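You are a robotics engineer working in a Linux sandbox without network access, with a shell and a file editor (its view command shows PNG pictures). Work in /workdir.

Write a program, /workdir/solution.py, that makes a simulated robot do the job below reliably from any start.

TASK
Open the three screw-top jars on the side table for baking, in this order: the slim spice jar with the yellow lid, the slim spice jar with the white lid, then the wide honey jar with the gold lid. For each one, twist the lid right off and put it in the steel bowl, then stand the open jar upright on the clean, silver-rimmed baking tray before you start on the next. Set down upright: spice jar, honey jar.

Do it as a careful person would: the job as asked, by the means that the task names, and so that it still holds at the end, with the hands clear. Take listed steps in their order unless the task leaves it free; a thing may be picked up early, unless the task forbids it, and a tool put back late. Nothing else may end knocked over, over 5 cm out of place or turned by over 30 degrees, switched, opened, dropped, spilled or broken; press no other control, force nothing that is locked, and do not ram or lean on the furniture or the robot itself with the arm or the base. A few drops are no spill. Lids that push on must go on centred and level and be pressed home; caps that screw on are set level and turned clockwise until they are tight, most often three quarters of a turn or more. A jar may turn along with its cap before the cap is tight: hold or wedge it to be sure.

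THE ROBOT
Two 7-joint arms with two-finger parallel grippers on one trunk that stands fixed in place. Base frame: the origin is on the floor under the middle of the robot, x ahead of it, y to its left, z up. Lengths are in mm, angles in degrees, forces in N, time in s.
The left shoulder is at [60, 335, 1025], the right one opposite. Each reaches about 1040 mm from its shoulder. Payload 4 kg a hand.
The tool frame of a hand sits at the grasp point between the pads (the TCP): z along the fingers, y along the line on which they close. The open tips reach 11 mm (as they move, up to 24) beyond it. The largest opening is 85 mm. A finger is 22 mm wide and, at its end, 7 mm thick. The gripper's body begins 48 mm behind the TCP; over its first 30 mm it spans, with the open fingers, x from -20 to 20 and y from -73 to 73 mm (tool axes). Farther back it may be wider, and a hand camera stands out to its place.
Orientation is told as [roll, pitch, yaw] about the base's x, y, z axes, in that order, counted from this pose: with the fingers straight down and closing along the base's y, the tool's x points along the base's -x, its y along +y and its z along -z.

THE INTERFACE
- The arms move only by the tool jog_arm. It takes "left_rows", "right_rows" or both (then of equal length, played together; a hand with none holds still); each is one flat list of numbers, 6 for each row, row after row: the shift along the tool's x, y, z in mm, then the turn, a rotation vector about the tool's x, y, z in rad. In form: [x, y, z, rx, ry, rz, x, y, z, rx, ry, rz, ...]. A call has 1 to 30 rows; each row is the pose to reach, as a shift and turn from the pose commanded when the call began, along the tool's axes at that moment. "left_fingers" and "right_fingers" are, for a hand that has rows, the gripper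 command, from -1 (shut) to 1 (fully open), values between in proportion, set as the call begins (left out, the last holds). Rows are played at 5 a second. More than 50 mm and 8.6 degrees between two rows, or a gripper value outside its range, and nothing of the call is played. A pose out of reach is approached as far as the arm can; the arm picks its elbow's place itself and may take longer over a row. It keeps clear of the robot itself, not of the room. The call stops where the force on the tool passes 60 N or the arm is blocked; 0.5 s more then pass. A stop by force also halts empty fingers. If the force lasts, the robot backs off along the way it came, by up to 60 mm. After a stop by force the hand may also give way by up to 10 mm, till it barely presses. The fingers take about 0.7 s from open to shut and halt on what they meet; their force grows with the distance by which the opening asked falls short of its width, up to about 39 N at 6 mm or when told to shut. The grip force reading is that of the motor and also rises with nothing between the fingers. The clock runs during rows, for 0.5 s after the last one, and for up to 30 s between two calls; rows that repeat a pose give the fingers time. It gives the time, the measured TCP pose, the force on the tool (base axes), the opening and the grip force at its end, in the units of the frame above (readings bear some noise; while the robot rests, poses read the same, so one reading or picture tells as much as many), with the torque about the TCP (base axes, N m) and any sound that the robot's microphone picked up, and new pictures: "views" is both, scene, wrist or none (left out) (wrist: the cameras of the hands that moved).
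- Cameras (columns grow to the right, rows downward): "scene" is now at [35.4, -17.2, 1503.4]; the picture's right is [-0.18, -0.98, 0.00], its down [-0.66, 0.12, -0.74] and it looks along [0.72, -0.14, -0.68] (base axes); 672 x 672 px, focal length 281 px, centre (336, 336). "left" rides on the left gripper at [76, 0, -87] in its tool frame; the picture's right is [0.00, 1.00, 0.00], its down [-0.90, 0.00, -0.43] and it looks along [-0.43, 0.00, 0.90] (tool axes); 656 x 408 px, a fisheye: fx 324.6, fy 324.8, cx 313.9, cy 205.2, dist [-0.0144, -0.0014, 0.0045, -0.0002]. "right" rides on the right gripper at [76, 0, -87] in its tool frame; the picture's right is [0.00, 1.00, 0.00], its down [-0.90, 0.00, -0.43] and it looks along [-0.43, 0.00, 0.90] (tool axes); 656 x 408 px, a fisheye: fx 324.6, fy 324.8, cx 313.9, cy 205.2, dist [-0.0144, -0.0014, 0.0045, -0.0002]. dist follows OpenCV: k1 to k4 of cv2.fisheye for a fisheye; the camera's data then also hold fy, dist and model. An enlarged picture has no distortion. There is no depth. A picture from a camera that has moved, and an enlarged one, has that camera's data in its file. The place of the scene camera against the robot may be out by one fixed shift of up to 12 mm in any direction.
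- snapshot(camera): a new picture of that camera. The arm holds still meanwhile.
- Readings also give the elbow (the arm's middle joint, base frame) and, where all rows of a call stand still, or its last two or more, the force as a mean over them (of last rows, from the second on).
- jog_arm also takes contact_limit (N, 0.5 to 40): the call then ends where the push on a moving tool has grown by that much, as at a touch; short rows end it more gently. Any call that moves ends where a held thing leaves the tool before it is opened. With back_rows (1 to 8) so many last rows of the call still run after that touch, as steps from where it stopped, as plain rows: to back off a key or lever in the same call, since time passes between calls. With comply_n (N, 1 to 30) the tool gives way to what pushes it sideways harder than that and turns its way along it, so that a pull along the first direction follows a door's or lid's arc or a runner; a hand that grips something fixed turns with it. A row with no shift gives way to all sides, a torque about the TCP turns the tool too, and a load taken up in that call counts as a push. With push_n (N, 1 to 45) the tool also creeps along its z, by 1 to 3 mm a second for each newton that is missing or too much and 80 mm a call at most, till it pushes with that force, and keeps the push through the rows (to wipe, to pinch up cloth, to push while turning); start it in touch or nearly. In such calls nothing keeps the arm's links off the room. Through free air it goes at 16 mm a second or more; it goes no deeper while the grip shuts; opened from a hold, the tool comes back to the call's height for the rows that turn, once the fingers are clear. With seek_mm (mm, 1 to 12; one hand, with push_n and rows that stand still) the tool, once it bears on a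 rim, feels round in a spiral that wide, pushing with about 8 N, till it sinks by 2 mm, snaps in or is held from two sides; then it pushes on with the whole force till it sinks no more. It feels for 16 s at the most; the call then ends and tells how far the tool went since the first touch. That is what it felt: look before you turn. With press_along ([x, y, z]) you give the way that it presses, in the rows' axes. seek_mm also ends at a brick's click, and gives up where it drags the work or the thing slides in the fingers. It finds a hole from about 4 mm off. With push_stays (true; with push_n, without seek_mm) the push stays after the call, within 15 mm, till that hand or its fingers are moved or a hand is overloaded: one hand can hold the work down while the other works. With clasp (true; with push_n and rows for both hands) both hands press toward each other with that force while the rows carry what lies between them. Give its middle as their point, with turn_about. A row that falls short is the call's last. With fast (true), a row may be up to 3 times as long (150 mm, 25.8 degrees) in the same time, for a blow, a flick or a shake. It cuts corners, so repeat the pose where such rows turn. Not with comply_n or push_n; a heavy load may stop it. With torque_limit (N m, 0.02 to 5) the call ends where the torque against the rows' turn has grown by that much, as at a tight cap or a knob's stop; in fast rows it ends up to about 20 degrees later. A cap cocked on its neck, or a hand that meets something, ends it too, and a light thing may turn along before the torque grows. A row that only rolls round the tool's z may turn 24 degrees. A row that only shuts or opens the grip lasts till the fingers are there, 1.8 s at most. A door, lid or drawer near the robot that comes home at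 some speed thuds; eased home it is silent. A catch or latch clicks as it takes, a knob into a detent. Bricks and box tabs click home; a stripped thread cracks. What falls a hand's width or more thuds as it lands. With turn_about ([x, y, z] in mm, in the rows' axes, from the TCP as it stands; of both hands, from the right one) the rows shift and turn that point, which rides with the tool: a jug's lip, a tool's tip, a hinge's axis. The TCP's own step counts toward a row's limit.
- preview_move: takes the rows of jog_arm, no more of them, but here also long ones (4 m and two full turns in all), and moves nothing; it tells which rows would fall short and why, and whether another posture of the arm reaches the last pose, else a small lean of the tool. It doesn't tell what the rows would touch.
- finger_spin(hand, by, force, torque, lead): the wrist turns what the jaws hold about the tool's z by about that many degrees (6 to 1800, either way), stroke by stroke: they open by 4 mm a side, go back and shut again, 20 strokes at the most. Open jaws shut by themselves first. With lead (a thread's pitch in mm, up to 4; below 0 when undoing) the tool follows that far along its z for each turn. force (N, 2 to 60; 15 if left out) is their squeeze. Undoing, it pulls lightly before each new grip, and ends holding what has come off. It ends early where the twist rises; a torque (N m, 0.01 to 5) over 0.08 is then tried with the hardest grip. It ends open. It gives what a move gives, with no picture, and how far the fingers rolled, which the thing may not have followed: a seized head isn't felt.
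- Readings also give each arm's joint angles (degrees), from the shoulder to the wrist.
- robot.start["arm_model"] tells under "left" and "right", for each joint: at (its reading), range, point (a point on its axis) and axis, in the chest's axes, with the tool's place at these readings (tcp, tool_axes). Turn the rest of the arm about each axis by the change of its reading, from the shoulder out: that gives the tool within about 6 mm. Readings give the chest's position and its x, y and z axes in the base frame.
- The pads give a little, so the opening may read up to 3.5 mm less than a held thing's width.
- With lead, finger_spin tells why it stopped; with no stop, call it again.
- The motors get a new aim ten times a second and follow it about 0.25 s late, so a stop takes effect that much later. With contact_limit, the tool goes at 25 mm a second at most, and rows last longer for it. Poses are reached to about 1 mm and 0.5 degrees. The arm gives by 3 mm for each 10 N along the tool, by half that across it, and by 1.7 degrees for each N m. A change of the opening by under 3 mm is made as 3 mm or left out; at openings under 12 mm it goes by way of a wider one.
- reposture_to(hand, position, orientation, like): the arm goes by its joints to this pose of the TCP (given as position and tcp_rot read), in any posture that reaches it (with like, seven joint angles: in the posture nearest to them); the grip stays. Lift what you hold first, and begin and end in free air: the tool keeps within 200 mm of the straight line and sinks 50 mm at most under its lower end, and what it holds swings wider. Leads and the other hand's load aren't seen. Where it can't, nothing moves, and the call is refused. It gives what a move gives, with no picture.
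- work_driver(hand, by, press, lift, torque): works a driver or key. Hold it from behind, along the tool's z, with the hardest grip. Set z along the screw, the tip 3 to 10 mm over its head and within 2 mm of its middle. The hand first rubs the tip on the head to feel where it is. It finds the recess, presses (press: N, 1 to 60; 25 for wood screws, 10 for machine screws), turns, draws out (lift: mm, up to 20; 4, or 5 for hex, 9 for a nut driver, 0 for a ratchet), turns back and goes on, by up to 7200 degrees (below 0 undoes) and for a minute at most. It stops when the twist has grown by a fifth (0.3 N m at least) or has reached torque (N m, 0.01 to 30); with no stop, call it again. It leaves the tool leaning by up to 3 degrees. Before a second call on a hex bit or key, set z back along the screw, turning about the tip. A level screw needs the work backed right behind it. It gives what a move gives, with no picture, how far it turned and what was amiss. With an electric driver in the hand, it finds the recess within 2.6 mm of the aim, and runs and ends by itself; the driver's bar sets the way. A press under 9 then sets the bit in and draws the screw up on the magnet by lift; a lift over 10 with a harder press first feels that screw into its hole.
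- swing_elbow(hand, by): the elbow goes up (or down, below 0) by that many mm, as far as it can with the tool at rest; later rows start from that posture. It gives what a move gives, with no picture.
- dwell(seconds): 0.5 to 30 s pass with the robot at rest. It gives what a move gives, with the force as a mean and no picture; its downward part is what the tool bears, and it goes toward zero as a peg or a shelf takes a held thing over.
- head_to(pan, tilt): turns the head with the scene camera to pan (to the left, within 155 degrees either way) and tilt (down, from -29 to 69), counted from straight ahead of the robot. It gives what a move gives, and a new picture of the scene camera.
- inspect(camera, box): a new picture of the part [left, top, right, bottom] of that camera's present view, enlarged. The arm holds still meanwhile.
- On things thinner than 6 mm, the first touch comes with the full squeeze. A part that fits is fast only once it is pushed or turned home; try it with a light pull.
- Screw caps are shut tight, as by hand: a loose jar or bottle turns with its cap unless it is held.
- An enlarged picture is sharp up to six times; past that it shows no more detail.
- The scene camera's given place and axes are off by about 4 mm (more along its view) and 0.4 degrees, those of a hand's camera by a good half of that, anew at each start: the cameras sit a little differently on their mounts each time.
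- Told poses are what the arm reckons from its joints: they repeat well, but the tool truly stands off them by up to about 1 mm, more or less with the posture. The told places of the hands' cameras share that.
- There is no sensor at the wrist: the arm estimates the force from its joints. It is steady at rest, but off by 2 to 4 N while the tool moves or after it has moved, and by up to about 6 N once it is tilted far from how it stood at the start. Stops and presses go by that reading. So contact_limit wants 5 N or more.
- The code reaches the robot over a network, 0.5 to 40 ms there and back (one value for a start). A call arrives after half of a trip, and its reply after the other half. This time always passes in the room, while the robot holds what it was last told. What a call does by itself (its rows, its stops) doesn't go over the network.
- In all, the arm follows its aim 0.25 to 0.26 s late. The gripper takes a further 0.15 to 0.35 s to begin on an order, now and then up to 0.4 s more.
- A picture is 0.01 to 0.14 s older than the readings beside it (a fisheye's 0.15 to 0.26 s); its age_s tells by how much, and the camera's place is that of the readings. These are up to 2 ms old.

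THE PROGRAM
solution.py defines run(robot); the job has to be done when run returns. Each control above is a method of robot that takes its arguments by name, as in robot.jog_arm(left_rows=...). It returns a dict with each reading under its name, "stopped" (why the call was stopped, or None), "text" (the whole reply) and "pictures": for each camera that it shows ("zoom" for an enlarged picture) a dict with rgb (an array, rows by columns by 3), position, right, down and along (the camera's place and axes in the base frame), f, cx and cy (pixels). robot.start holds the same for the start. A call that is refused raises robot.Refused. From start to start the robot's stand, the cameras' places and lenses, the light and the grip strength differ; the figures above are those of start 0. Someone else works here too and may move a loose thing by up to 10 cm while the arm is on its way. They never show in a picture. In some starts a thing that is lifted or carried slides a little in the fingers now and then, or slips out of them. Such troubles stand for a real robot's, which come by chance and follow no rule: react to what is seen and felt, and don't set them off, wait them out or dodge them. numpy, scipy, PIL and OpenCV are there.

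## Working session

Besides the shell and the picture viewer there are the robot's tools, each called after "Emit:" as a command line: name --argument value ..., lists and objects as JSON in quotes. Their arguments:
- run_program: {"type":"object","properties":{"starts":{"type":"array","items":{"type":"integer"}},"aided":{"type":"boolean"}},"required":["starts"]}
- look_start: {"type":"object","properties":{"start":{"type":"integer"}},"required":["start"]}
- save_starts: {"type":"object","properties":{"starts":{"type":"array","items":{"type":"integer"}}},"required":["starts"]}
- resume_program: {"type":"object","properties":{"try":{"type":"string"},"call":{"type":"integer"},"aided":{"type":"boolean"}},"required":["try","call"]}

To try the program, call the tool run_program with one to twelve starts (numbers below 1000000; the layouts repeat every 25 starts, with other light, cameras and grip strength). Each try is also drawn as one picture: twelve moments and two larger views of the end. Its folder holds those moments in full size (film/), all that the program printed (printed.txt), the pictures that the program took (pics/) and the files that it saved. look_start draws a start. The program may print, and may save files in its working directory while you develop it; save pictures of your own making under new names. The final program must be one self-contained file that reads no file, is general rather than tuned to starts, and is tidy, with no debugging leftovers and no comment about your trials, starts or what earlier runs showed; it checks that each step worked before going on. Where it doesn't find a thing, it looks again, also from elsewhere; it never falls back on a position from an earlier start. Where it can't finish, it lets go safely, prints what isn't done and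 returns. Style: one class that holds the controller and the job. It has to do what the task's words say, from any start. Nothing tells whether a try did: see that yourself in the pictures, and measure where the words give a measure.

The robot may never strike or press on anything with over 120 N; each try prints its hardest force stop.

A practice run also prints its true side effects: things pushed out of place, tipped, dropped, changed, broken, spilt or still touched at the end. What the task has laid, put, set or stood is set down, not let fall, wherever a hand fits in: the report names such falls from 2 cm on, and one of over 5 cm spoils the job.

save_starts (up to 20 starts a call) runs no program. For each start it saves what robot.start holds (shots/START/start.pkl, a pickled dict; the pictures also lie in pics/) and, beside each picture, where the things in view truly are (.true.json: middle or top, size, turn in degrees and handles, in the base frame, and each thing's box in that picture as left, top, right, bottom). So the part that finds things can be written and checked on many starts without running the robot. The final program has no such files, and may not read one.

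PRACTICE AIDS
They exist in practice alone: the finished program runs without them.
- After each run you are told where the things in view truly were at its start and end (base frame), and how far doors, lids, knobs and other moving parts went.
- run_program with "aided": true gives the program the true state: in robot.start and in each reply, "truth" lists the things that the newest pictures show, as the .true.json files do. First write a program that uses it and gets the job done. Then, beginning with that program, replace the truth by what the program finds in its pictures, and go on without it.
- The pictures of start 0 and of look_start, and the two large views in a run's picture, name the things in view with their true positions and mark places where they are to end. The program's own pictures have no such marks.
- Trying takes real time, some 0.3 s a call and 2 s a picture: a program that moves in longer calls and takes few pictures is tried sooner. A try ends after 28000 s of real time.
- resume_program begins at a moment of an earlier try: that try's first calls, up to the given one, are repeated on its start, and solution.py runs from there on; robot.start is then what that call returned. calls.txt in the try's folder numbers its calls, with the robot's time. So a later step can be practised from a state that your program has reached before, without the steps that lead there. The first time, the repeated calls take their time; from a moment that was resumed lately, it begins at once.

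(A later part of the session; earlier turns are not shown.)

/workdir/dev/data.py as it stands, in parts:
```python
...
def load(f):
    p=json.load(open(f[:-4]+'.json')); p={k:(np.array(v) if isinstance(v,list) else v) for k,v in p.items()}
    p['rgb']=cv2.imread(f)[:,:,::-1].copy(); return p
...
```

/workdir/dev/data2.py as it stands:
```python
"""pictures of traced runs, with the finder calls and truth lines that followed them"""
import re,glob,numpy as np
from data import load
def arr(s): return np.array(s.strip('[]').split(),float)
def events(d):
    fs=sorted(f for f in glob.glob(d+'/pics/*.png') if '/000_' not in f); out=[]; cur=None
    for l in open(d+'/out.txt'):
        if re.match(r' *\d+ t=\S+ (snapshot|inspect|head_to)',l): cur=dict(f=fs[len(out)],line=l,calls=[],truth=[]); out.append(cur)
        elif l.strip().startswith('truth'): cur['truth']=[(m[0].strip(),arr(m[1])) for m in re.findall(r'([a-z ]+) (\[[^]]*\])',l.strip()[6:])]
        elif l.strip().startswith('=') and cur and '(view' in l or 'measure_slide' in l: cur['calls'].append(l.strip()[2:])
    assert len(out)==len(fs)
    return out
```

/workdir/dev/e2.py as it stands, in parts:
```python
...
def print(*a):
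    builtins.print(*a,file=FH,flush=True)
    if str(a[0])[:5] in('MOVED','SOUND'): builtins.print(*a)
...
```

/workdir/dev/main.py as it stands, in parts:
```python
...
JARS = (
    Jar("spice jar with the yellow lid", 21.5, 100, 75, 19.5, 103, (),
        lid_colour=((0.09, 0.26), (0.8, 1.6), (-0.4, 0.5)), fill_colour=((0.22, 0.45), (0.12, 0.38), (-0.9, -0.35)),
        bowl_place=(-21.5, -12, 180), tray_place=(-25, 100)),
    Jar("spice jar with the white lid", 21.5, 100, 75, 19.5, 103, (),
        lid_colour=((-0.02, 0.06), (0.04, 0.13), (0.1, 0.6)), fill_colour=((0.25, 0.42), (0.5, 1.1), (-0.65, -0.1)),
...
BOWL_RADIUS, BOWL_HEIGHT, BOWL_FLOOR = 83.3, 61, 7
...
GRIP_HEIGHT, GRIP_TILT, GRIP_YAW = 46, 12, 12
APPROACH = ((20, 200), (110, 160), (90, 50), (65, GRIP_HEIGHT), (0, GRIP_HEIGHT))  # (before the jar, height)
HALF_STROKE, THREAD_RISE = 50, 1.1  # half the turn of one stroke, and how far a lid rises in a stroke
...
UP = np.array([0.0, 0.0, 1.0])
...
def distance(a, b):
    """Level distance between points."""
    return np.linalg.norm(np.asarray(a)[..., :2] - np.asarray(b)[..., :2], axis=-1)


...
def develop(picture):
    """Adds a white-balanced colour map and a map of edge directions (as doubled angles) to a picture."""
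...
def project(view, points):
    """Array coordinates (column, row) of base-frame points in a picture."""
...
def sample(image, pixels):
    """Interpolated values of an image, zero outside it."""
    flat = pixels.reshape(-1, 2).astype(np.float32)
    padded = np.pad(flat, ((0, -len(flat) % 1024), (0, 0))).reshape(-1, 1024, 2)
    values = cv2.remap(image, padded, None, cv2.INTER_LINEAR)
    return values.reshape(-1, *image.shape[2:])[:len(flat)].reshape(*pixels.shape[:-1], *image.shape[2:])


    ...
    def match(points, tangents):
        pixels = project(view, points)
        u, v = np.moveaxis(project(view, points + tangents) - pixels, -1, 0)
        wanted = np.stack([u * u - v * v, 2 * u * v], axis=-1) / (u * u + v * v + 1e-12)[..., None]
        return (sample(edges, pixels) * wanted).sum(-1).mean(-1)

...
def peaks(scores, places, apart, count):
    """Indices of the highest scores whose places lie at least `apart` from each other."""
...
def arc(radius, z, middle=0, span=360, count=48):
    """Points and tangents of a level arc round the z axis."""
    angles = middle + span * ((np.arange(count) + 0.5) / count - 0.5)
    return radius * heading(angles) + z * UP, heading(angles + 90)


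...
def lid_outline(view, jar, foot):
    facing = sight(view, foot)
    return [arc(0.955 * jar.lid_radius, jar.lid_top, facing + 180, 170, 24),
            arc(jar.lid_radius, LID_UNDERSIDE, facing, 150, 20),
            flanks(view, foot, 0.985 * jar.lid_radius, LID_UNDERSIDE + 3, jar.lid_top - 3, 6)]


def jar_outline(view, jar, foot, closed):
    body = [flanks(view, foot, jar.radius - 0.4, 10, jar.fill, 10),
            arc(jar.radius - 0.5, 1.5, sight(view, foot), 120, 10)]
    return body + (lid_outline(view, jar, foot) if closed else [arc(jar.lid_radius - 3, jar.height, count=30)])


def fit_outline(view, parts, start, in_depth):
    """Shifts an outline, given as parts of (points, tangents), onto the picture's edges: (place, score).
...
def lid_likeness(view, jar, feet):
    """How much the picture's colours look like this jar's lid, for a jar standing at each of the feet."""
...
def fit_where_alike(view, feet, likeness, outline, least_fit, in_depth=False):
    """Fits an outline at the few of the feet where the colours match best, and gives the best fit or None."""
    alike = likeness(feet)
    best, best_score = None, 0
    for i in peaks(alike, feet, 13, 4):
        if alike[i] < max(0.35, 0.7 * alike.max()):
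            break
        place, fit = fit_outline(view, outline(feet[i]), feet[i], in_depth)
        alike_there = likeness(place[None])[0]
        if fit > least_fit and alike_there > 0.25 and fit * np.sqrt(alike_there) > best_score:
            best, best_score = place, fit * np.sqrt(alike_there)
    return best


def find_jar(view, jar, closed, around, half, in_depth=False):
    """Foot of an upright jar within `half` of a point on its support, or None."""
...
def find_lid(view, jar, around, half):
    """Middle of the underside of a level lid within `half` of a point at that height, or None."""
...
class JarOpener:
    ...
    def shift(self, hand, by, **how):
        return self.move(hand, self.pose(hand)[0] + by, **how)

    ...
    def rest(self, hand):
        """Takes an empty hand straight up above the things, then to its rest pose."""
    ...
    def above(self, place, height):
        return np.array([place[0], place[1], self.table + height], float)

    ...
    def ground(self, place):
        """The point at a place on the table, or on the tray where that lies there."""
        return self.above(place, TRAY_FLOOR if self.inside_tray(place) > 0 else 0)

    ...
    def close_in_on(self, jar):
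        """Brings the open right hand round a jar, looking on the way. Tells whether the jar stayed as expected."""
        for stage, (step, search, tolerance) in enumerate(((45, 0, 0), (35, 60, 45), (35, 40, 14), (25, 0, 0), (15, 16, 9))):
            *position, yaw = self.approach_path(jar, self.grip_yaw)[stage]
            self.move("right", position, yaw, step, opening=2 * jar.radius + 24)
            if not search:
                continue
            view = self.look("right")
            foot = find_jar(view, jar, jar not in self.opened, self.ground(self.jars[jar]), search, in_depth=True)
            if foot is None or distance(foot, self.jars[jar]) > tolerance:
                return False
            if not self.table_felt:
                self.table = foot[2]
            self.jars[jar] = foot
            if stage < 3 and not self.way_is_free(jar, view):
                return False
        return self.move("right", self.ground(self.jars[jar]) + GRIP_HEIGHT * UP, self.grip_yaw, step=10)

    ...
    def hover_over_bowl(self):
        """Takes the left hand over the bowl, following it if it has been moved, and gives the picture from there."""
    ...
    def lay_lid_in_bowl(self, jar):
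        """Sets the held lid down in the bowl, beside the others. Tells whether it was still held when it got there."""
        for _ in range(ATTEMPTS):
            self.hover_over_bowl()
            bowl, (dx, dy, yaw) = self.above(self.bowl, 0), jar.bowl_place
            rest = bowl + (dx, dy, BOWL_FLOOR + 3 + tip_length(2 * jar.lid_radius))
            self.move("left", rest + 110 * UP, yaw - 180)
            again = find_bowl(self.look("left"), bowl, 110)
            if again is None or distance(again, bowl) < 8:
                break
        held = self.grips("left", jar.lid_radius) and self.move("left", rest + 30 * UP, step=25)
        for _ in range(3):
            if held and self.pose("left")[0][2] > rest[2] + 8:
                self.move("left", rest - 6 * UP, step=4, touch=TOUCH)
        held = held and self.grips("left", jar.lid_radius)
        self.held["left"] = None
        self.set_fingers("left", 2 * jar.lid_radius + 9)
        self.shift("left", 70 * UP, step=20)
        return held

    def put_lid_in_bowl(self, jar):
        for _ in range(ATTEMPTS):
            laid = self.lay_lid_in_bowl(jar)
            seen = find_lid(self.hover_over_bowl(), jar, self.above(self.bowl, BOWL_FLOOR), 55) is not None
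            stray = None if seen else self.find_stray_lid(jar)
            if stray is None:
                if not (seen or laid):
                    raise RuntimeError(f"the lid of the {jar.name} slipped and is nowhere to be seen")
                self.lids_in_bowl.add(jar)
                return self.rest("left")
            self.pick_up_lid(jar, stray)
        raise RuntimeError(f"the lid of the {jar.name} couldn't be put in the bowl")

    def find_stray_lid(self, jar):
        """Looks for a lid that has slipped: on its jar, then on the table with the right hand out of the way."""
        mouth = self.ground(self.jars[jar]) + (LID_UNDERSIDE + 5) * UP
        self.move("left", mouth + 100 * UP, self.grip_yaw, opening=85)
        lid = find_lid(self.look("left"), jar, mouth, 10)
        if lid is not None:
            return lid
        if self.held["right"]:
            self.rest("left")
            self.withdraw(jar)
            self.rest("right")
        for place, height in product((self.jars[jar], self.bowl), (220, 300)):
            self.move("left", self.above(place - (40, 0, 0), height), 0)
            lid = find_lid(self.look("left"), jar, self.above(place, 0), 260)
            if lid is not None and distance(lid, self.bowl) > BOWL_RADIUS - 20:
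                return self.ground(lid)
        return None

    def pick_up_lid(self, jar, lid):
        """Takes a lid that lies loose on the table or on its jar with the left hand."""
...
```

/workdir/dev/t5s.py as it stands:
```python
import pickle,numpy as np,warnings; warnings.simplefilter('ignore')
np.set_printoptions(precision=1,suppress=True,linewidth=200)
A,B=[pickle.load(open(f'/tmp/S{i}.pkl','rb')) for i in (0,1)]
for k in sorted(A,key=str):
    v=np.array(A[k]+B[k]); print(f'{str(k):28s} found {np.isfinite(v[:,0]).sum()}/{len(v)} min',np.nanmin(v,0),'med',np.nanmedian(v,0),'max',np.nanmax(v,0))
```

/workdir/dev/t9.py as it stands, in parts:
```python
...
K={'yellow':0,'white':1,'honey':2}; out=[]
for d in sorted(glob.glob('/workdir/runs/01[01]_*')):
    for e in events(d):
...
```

View /tmp/m.png

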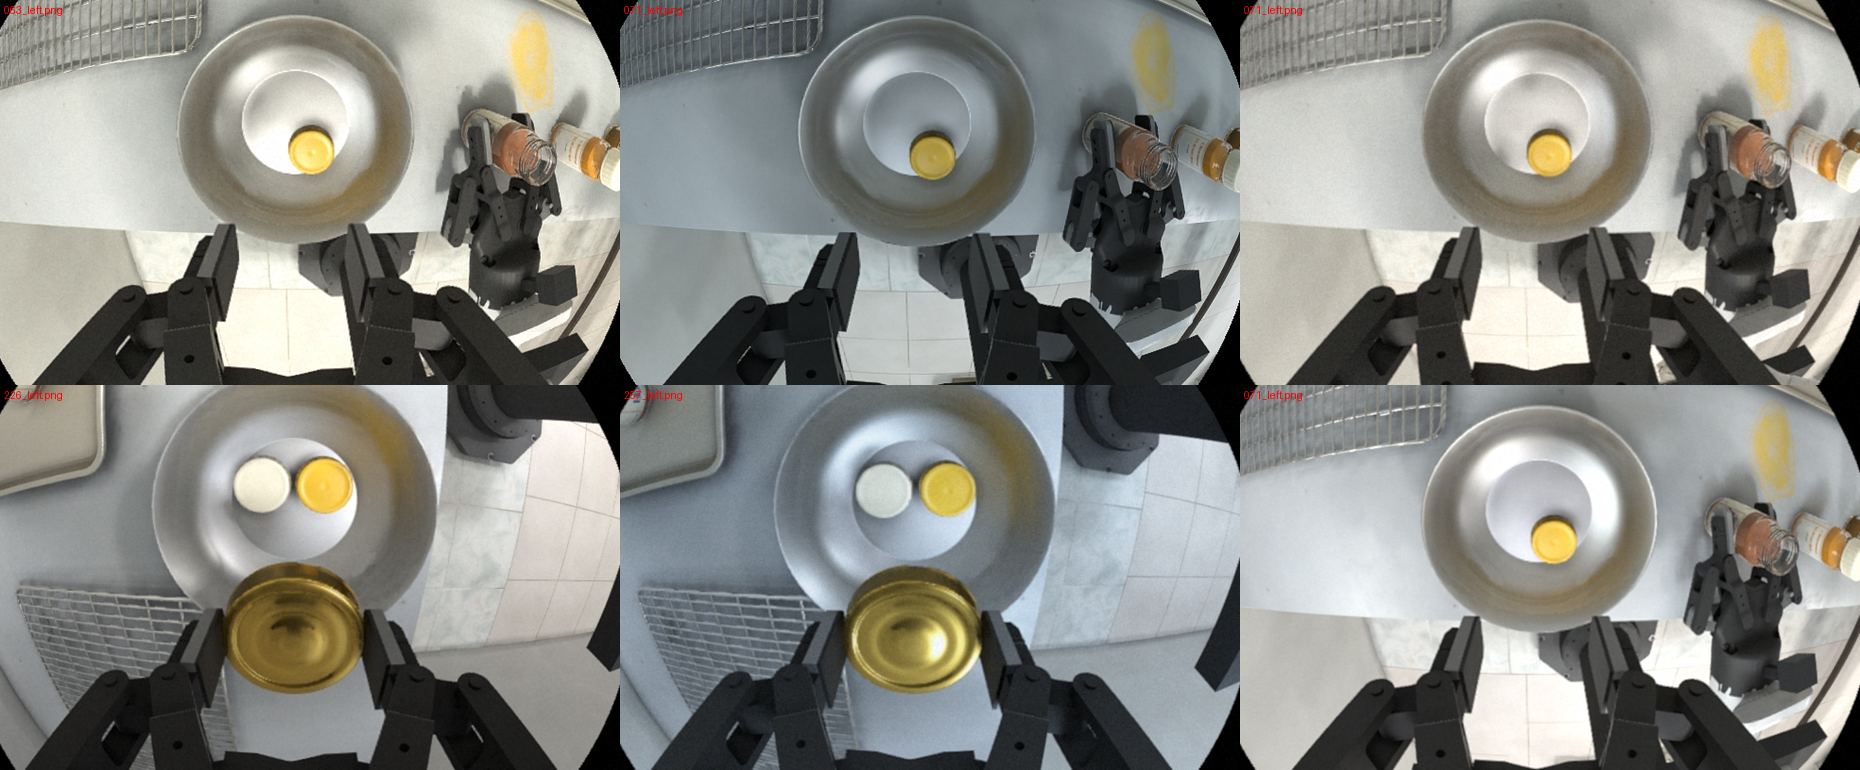

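```bash
cd /workdir/dev; cat > t12.py <<'EOF'
from data2 import *
from main import *
import collections
np.set_printoptions(precision=2,suppress=True,linewidth=200)
K={'yellow':0,'white':1,'honey':2}; S=collections.defaultdict(list)
for d in sorted(glob.glob('/workdir/runs/01[01]_*')):
    for e in events(d):
        for c in e['calls']:
            m=re.match(r'find_lid\(view, (\w+), (\[[^]]*\]), 55\) -> (None|\[[^]]*\])',c)
            if m:
                k=K[m[1]]; jar=JARS[k]; g=arr(m[2])+np.r_[jar.bowl_place[:2],0]; t=min([p for n,p in e['truth'] if n=='lid'],key=lambda p:distance(p,g))
                v=develop(load(e['f'])); pts=np.concatenate([arc(r*jar.lid_radius,(9,9,7)[k],count=12)[0] for r in (0.5,0.7)])
                col=sample(v['colour'],project(v,t+pts)); S[k].append(np.median(col,0))
                foot=np.r_[t[:2],697-85]; f,s=fit_outline(v,lid_outline(v,jar,foot)+[arc(r,jar.lid_top,count=24) for r in jar.lid_rings],foot,False)
                if k!=1: print(d[-7:],m[1],np.median(col,0),m[3][:4],'fit %.2f'%s,'like %.2f'%lid_likeness(v,jar,f[None])[0],'z',t[2])
for k in S: print(k,np.min(S[k],0),np.max(S[k],0))
ims=[]
for e in events('/workdir/runs/011_start20'):
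    for c in e['calls']:
        m=re.match(r'find_jar\(view, (\w+), True, (\[[^]]*\]), (16|40), in_depth=True\) -> (None|\[[^]]*\])',c)
        if m and m[1]!='white':
            v=develop(load(e['f'])); foot=arr(m[4]); im=cv2.resize(v['rgb'],None,fx=2,fy=2)
            t=min([p for n,p in e['truth'] if n.endswith('jar')],key=lambda p:distance(p,foot))
            for p,_ in jar_outline(v,JARS[K[m[1]]],foot,True):
                for u in project(v,foot+p): cv2.circle(im,tuple(int(round(2*x+0.5)) for x in u),3,(0,0,255),-1)
            cv2.putText(im,f"{(foot-t)[:2]}",(335,40),0,1,(255,0,0),2); ims.append(im[:,330:950])
print(len(ims)); cv2.imwrite('/tmp/m.png',cv2.resize(np.vstack([np.hstack([ims[i] for i in (0,1,3)]),np.hstack(ims[-4:-1][::1][:2]+[ims[-1]])]),None,fx=0.8,fy=0.8)[:,:,::-1])
EOF
python3 t12.py
```

```text
_start1 yellow [0.18 0.7  0.04] [597 fit 0.82 like 0.36 z 706.0
_start1 honey [ 0.21  0.7  -0.48] [612 fit 0.65 like 0.65 z 709.0
start10 yellow [0.18 0.69 0.06] [596 fit 0.85 like 0.32 z 706.0
start10 honey [ 0.19  0.71 -0.46] [619 fit 0.72 like 0.90 z 710.0
_start5 yellow [0.19 0.81 0.14] [605 fit 0.82 like 0.51 z 706.0
_start5 honey [ 0.21  0.69 -0.45] [617 fit 0.62 like 0.53 z 710.0
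_start6 yellow [0.19 0.81 0.07] [653 fit 0.83 like 0.56 z 706.0
_start6 honey [ 0.17  0.64 -0.07] [662 fit 0.68 like 0.89 z 719.0
start19 yellow [0.1  0.53 0.16] None fit 0.85 like 0.06 z 706.0
start19 honey [ 0.16  0.63 -0.05] [615 fit 0.72 like 0.32 z 712.0
start20 yellow [0.17 0.61 0.11] None fit 0.85 like 0.18 z 706.0
start20 honey [ 0.19  0.69 -0.34] [617 fit 0.65 like 0.53 z 709.0
start21 yellow [0.18 0.65 0.11] None fit 0.88 like 0.29 z 706.0
start21 honey [ 0.2   0.67 -0.53] [617 fit 0.67 like 0.56 z 709.0
start22 yellow [0.18 0.68 0.14] None fit 0.87 like 0.23 z 706.0
start22 honey [ 0.21  0.69 -0.47] [619 fit 0.71 like 0.66 z 709.0
start23 yellow [0.16 0.7  0.16] [598 fit 0.87 like 0.43 z 706.0
start23 honey [ 0.19  0.69 -0.32] [618 fit 0.61 like 0.76 z 718.0
start24 yellow [0.18 0.7  0.13] None fit 0.85 like 0.32 z 706.0
start24 honey [ 0.2   0.69 -0.52] [614 fit 0.56 like 0.69 z 719.0
start25 yellow [0.16 0.61 0.06] None fit 0.81 like 0.29 z 706.0
start26 yellow [0.19 0.77 0.06] [601 fit 0.85 like 0.36 z 706.0
start26 honey [ 0.2   0.69 -0.44] [617 fit 0.66 like 0.81 z 709.0
start27 yellow [0.18 0.74 0.15] [594 fit 0.84 like 0.46 z 706.0
start27 honey [0.17 0.61 0.12] [613 fit 0.68 like 0.56 z 718.0
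start28 yellow [0.19 0.63 0.07] None fit 0.86 like 0.23 z 706.0
start28 honey [ 0.2   0.68 -0.36] [668 fit 0.49 like 0.76 z 719.0
start29 yellow [0.18 0.63 0.02] None fit 0.87 like 0.25 z 706.0
start29 honey [ 0.21  0.69 -0.55] [615 fit 0.72 like 0.75 z 709.0
start30 yellow [0.16 0.53 0.13] None fit 0.88 like 0.10 z 706.0
start30 honey [ 0.21  0.68 -0.53] [618 fit 0.68 like 0.58 z 710.0
0 [0.1  0.53 0.02] [0.19 0.81 0.16]
1 [0.02 0.07 0.05] [0.04 0.11 0.26]
2 [ 0.16  0.61 -0.55] [0.21 0.71 0.12]
10
```

View /tmp/m.png

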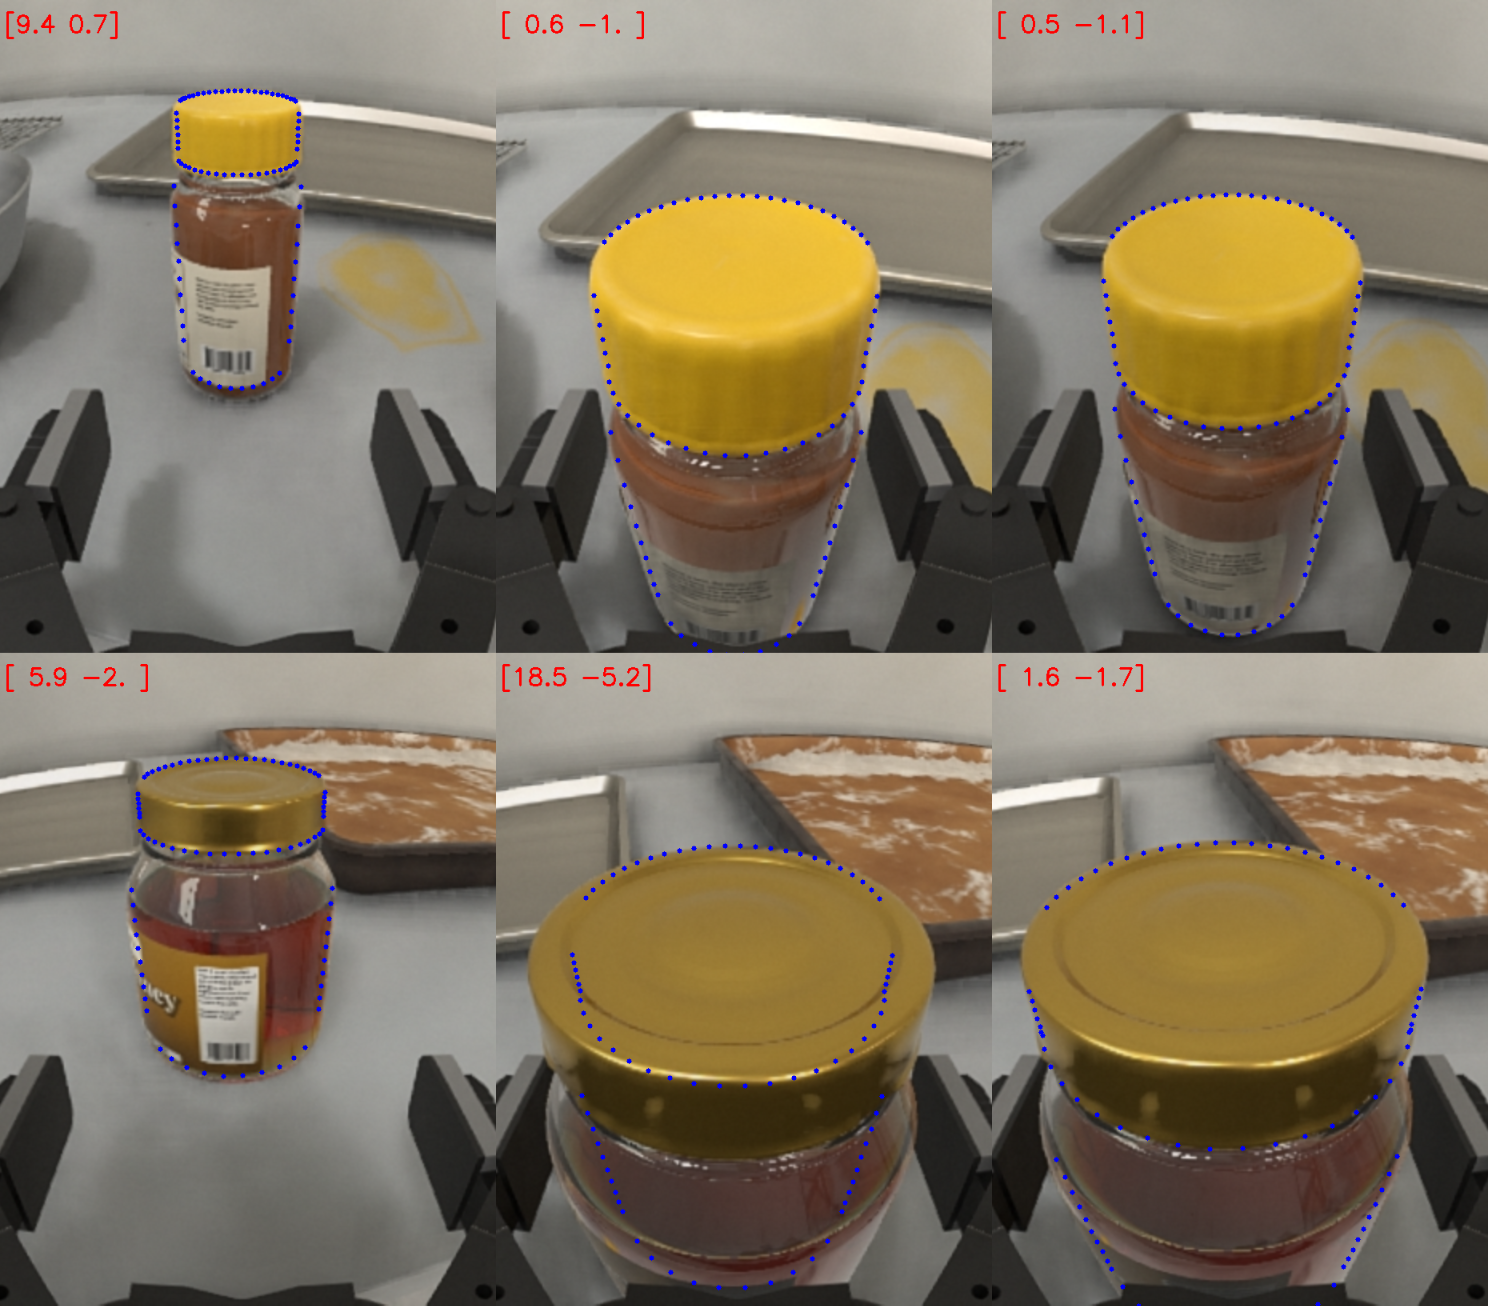

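```bash
cd /workdir/dev; python3 - <<'EOF'
s=open('main.py').read()
def rep(a,b):
    global s
    assert s.count(a)==1,a
    s=s.replace(a,b)
rep('lid_colour=((0.09, 0.26), (0.8, 1.6), (-0.4, 0.5))','lid_colour=((0.09, 0.26), (0.58, 1.6), (-0.3, 0.5))')
rep('(65, GRIP_HEIGHT), (0, GRIP_HEIGHT))','(65, GRIP_HEIGHT), (6, GRIP_HEIGHT))')
rep('(15, 16, 9))','(15, 16, 12))')
rep('''    """Fits an outline at the few of the feet where the colours match best, and gives the best fit or None."""''',
'''    """Fits an outline at the middle one of the feet and where the colours match best: the best fit, or None."""''')
rep('''    for i in peaks(alike, feet, 13, 4):
        if alike[i] < max(0.35, 0.7 * alike.max()):
            break
''','''    for i in [len(feet) // 2, *peaks(alike, feet, 13, 4)]:
        if alike[i] < max(0.35, 0.6 * alike.max()):
            continue
''')
rep('''Sets the held lid down in the bowl, beside the others. Tells whether it was still held when it got there."""''',
'''Sets the held lid down in the bowl, beside the others. Gives that place, or None if the lid has slipped."""''')
rep('''        self.shift("left", 70 * UP, step=20)
        return held
''','''        self.shift("left", 70 * UP, step=20)
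        return rest if held else None
''')
rep('''            laid = self.lay_lid_in_bowl(jar)
            seen = find_lid(self.hover_over_bowl(), jar, self.above(self.bowl, BOWL_FLOOR), 55) is not None
            stray = None if seen else self.find_stray_lid(jar)
            if stray is None:
                if not (seen or laid):
                    raise RuntimeError(f"the lid of the {jar.name} slipped and is nowhere to be seen")
                self.lids_in_bowl.add(jar)
                return self.rest("left")
            self.pick_up_lid(jar, stray)
''','''            laid = self.lay_lid_in_bowl(jar)
            seen = find_lid(self.hover_over_bowl(), jar, self.above(self.bowl, BOWL_FLOOR), 55)
            if any(place is not None and distance(place, self.bowl) < BOWL_RADIUS - 20 for place in (seen, laid)):
                self.lids_in_bowl.add(jar)
                self.rest("left")
                return
            self.pick_up_lid(jar, self.find_stray_lid(jar))
''')
rep('''                return self.ground(lid)
        return None
''','''                return self.ground(lid)
        raise RuntimeError(f"the lid of the {jar.name} has slipped and is nowhere to be seen")
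''')
open('main.py','w').write(s)
EOF
cat > t13.py <<'EOF'
"""re-runs the logged finder calls of traced runs with the present code, against the truth"""
from data2 import *
from main import *
import collections,sys,pickle
K={'yellow':0,'white':1,'honey':2}; S=collections.defaultdict(list)
for d in sorted(sum((glob.glob(f'/workdir/runs/{p}_*') for p in sys.argv[2:]),[]))[int(sys.argv[1])::2]:
    for e in events(d):
        v=None; cam=e['line'].split()[3][:5]
        for c in e['calls']:
            m=re.match(r'(find_jar|find_lid)\(view, (\w+), (?:(True|False), )?(\[[^]]*\]), (\d+)(, in_depth=True)?\) -> (None|\[[^]]*\])',c)
            if not m or not e['truth']: continue
            v=v or develop(load(e['f'])); jar=JARS[K[m[2]]]; at=arr(m[4])
            r=find_jar(v,jar,m[3]=='True',at,int(m[5]),bool(m[6])) if m[1]=='find_jar' else find_lid(v,jar,at,int(m[5]))
            name='lid' if m[1]=='find_lid' else 'honey jar' if m[2]=='honey' else 'spice jar'
            T=[p for n,p in e['truth'] if n==name]; ref=r if r is not None else at
            err=np.full(2,np.nan) if r is None else np.full(2,999.) if not T else (r-min(T,key=lambda p:distance(p,ref)))[:2]
            old=None if m[7]=='None' else arr(m[7])
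            if (r is None)!=(old is None) or (r is not None and distance(r,old)>6): print(d[-7:],e['f'][-13:],c[:70],'old',old,'new',None if r is None else r.round(),err.round())
            S[m[1],cam,m[2],m[3],m[5]].append(np.r_[err,0])
pickle.dump(dict(S),open(f'/tmp/S{sys.argv[1]}.pkl','wb'))
EOF
sed -i 's/for k in sorted(A,key=str):/for k in sorted({*A,*B},key=str):/; s/A\[k\]+B\[k\]/A.get(k,[])+B.get(k,[])/; s/{str(k):28s}/{str(k):48s}/' t5s.py
python3 t13.py 0 010 011 > /tmp/a0 & python3 t13.py 1 010 011 > /tmp/a1; wait; cat /tmp/a0 /tmp/a1 | cut -c1-190; python3 t5s.py
```

```text
('NEG closed', 0)                                found 0/18 min [nan nan nan] med [nan nan nan] max [nan nan nan]
('NEG closed', 1)                                found 2/18 min [ 7.7  4.9 -4. ] med [ 8.4  5.5 -4. ] max [ 9.2  6.  -4. ]
('NEG closed', 2)                                found 0/18 min [nan nan nan] med [nan nan nan] max [nan nan nan]
('NEG lid in', 1)                                found 0/18 min [nan nan nan] med [nan nan nan] max [nan nan nan]
('NEG lid in', 2)                                found 0/36 min [nan nan nan] med [nan nan nan] max [nan nan nan]
('NEG lid', 0)                                   found 18/18 min [67.4 -0.8  0. ] med [75.4  7.5  0. ] max [88.5 17.6  0. ]
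('NEG lid', 1)                                   found 18/18 min [ 66.8 -16.7   0. ] med [77.1 -7.4  0. ] max [87.6  1.8  0. ]
('NEG lid', 2)                                   found 2/18 min [ 84.  -21.6   0. ] med [ 84.9 -19.4   0. ] max [ 85.9 -17.2   0. ]
('NEG open on tray', 0)                          found 0/18 min [nan nan nan] med [nan nan nan] max [nan nan nan]
('NEG open on tray', 1)                          found 0/18 min [nan nan nan] med [nan nan nan] max [nan nan nan]
('NEG open on tray', 2)                          found 0/18 min [nan nan nan] med [nan nan nan] max [nan nan nan]
('at', 0)                                        found 18/18 min [-1.8 -0.9  0.2] med [-0.8 -0.3  0.9] max [0.1 0.4 1.8]
('at', 1)                                        found 18/18 min [-1.6 -0.7  0.7] med [-1.1 -0.2  1. ] max [-0.8  0.1  1.7]
('at', 2)                                        found 18/18 min [-0.4 -0.6 -0.8] med [ 0.4  0.1 -0.2] max [1.5 1.1 0.3]
('away', 0)                                      found 18/18 min [-14.   -6.7   0. ] med [1.6 1.3 0. ] max [7.  4.1 0. ]
('away', 1)                                      found 18/18 min [-4.4 -4.5  0. ] med [1.8 1.6 0. ] max [8.7 4.7 0. ]
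('away', 2)                                      found 18/18 min [-5.4 -2.6  0. ] med [1.3 0.4 0. ] max [6.5 4.4 0. ]
('bowl', 0)                                      found 18/18 min [-2.8 -2.7  0. ] med [-0.2  0.2  0. ] max [5.2 3.2 0. ]
('bowl', 1)                                      found 18/18 min [-3.1 -3.5  0. ] med [-0.9 -0.   0. ] max [3.3 3.2 0. ]
('bowl', 2)                                      found 18/18 min [-104.4   -2.9    0. ] med [-0.2  0.9  0. ] max [3.8 4.3 0. ]
('ejar', 0)                                      found 18/18 min [ -2.3 -11.2   0. ] med [ 7.8 -0.2  0. ] max [18.2  9.5  0. ]
('ejar', 1)                                      found 18/18 min [-2.8 -9.8  0. ] med [ 8.  -0.6  0. ] max [18.6  8.5  0. ]
('ejar', 2)                                      found 18/18 min [ -3.9 -11.1   0. ] med [ 7.4 -1.8  0. ] max [16.8  6.9  0. ]
('elid', 0)                                      found 18/18 min [-6.9 -8.1  0. ] med [2.7 0.  0. ] max [9.1 9.1 0. ]
('elid', 1)                                      found 16/18 min [ -3.4 -11.6   0. ] med [ 3.6 -0.9  0. ] max [12.2  8.6  0. ]
('elid', 2)                                      found 18/18 min [-0.1 -5.8  0. ] med [10.4  3.8  0. ] max [23.  15.7  0. ]
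('high', 0)                                      found 18/18 min [ 1.3 -0.3 -6.1] med [ 3.7  1.  -3.6] max [ 6.9  6.7 -1.1]
('high', 0, 'nb', 1)                             found 18/18 min [-2.2 -3.1 -2.2] med [ 0.2 -1.3 -0.2] max [2.2 3.4 1.5]
('high', 0, 'nb', 2)                             found 18/18 min [-0.1 -9.8 -5.9] med [ 3.5 -6.4 -3.8] max [ 6.1 -2.4 -0.7]
('high', 1)                                      found 18/18 min [-2.7 -4.1 -2.3] med [ 0.5 -0.3 -0.9] max [2.8 1.4 1. ]
('high', 1, 'nb', 2)                             found 14/18 min [ -0.1 -37.6 -37.4] med [ 3.6 -4.8 -3.3] max [45.7 -2.7 -1.5]
('high', 2)                                      found 18/18 min [ 1.6 -1.2 -4.8] med [ 3.5  0.1 -3.3] max [4.9 2.6 0.2]
('lid', 0)                                       found 54/54 min [-5.  -4.3  0. ] med [-1.3  0.6  0. ] max [2.8 4.3 0. ]
('lid', 1)                                       found 36/36 min [-5.5 -5.2  0. ] med [-0.7 -0.1  0. ] max [5.3 3.8 0. ]
('lid', 2)                                       found 18/18 min [-6.3 -2.9  0. ] med [-0.9 -0.4  0. ] max [3.2 4.2 0. ]
('lidin', 0)                                     found 18/18 min [-5.4 -2.2  0. ] med [-1.9  0.6  0. ] max [0.9 3.9 0. ]
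('lidin', 1)                                     found 18/18 min [-5.1 -2.4  0. ] med [-1.7  0.7  0. ] max [1.6 3.3 0. ]
('lidin', 2)                                     found 18/18 min [-4.6 -2.7  0. ] med [-1.   1.3  0. ] max [3.2 4.3 0. ]
('over', 0)                                      found 18/18 min [-1.8 -2.   0. ] med [0.2 0.2 0. ] max [2.7 3.4 0. ]
('over', 1)                                      found 18/18 min [-2.2 -2.5  0. ] med [-0.   0.5  0. ] max [2.9 3.7 0. ]
('over', 2)                                      found 18/18 min [-3.5 -2.5  0. ] med [0.1 0.4 0. ] max [3.5 2.6 0. ]
('pre', 0)                                       found 18/18 min [ 1.7  0.  -2.8] med [ 2.6  1.5 -0.5] max [8.2 3.3 0.5]
('pre', 0, 'nb', 1)                              found 18/18 min [ 0.6 -3.1 -2. ] med [ 1.5 -1.2 -0. ] max [ 2.8 -0.   1.6]
('pre', 0, 'nb', 2)                              found 0/18 min [nan nan nan] med [nan nan nan] max [nan nan nan]
('pre', 1)                                       found 18/18 min [-7.3 -1.1 -3.8] med [-0.5 -0.2  0.8] max [2.  1.2 3.7]
('pre', 1, 'nb', 2)                              found 18/18 min [-0.5 -4.7 -3.3] med [ 2.7 -2.9 -0.4] max [ 6.1 -0.3  1.3]
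('pre', 2)                                       found 18/18 min [ 3.6 -1.2 -5.3] med [ 4.5  0.6 -1.7] max [ 5.2  1.1 -0.1]
('zjar', 0)                                      found 18/18 min [  -7.7   -6.6 -171.6] med [ 0.7 -0.1  3.7] max [156.4  14.5  19.5]
('zjar', 1)                                      found 17/18 min [-9.6 -7.1 -3. ] med [-1.6 -1.7  4.2] max [ 8.2  7.7 19.5]
('zjar', 2)                                      found 18/18 min [ -10.6  -52.9 -171.6] med [ 1.3 -1.5  3.7] max [155.9   8.   19.5]
ebowl                                            found 18/18 min [-2.7 -7.   0. ] med [4.7 1.8 0. ] max [11.7 10.7  0. ]
etray                                            found 18/18 min [ -8.5 -12.   -0.8] med [ 3.5 -2.2  0. ] max [13.5  8.   0.8]
zbowl                                            found 18/18 min [  -6.9   -6.9 -171.6] med [ 1.3 -0.2  3.7] max [103.4  36.9  19.5]
ztray                                            found 17/18 min [-11.  -12.   -0.5] med [-3.  -3.5  0. ] max [5.  6.  0.8]Traceback (most recent call last):
  File "/workdir/dev/t13.py", line 8, in <module>
    v=None; cam=e['line'].split()[3][:5]
                ~~~~~~~~~~~~~~~~~^^^
IndexError: list index out of range
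Traceback (most recent call last):
  File "/workdir/dev/t13.py", line 8, in <module>
    v=None; cam=e['line'].split()[3][:5]
                ~~~~~~~~~~~~~~~~~^^^
IndexError: list index out of range
```

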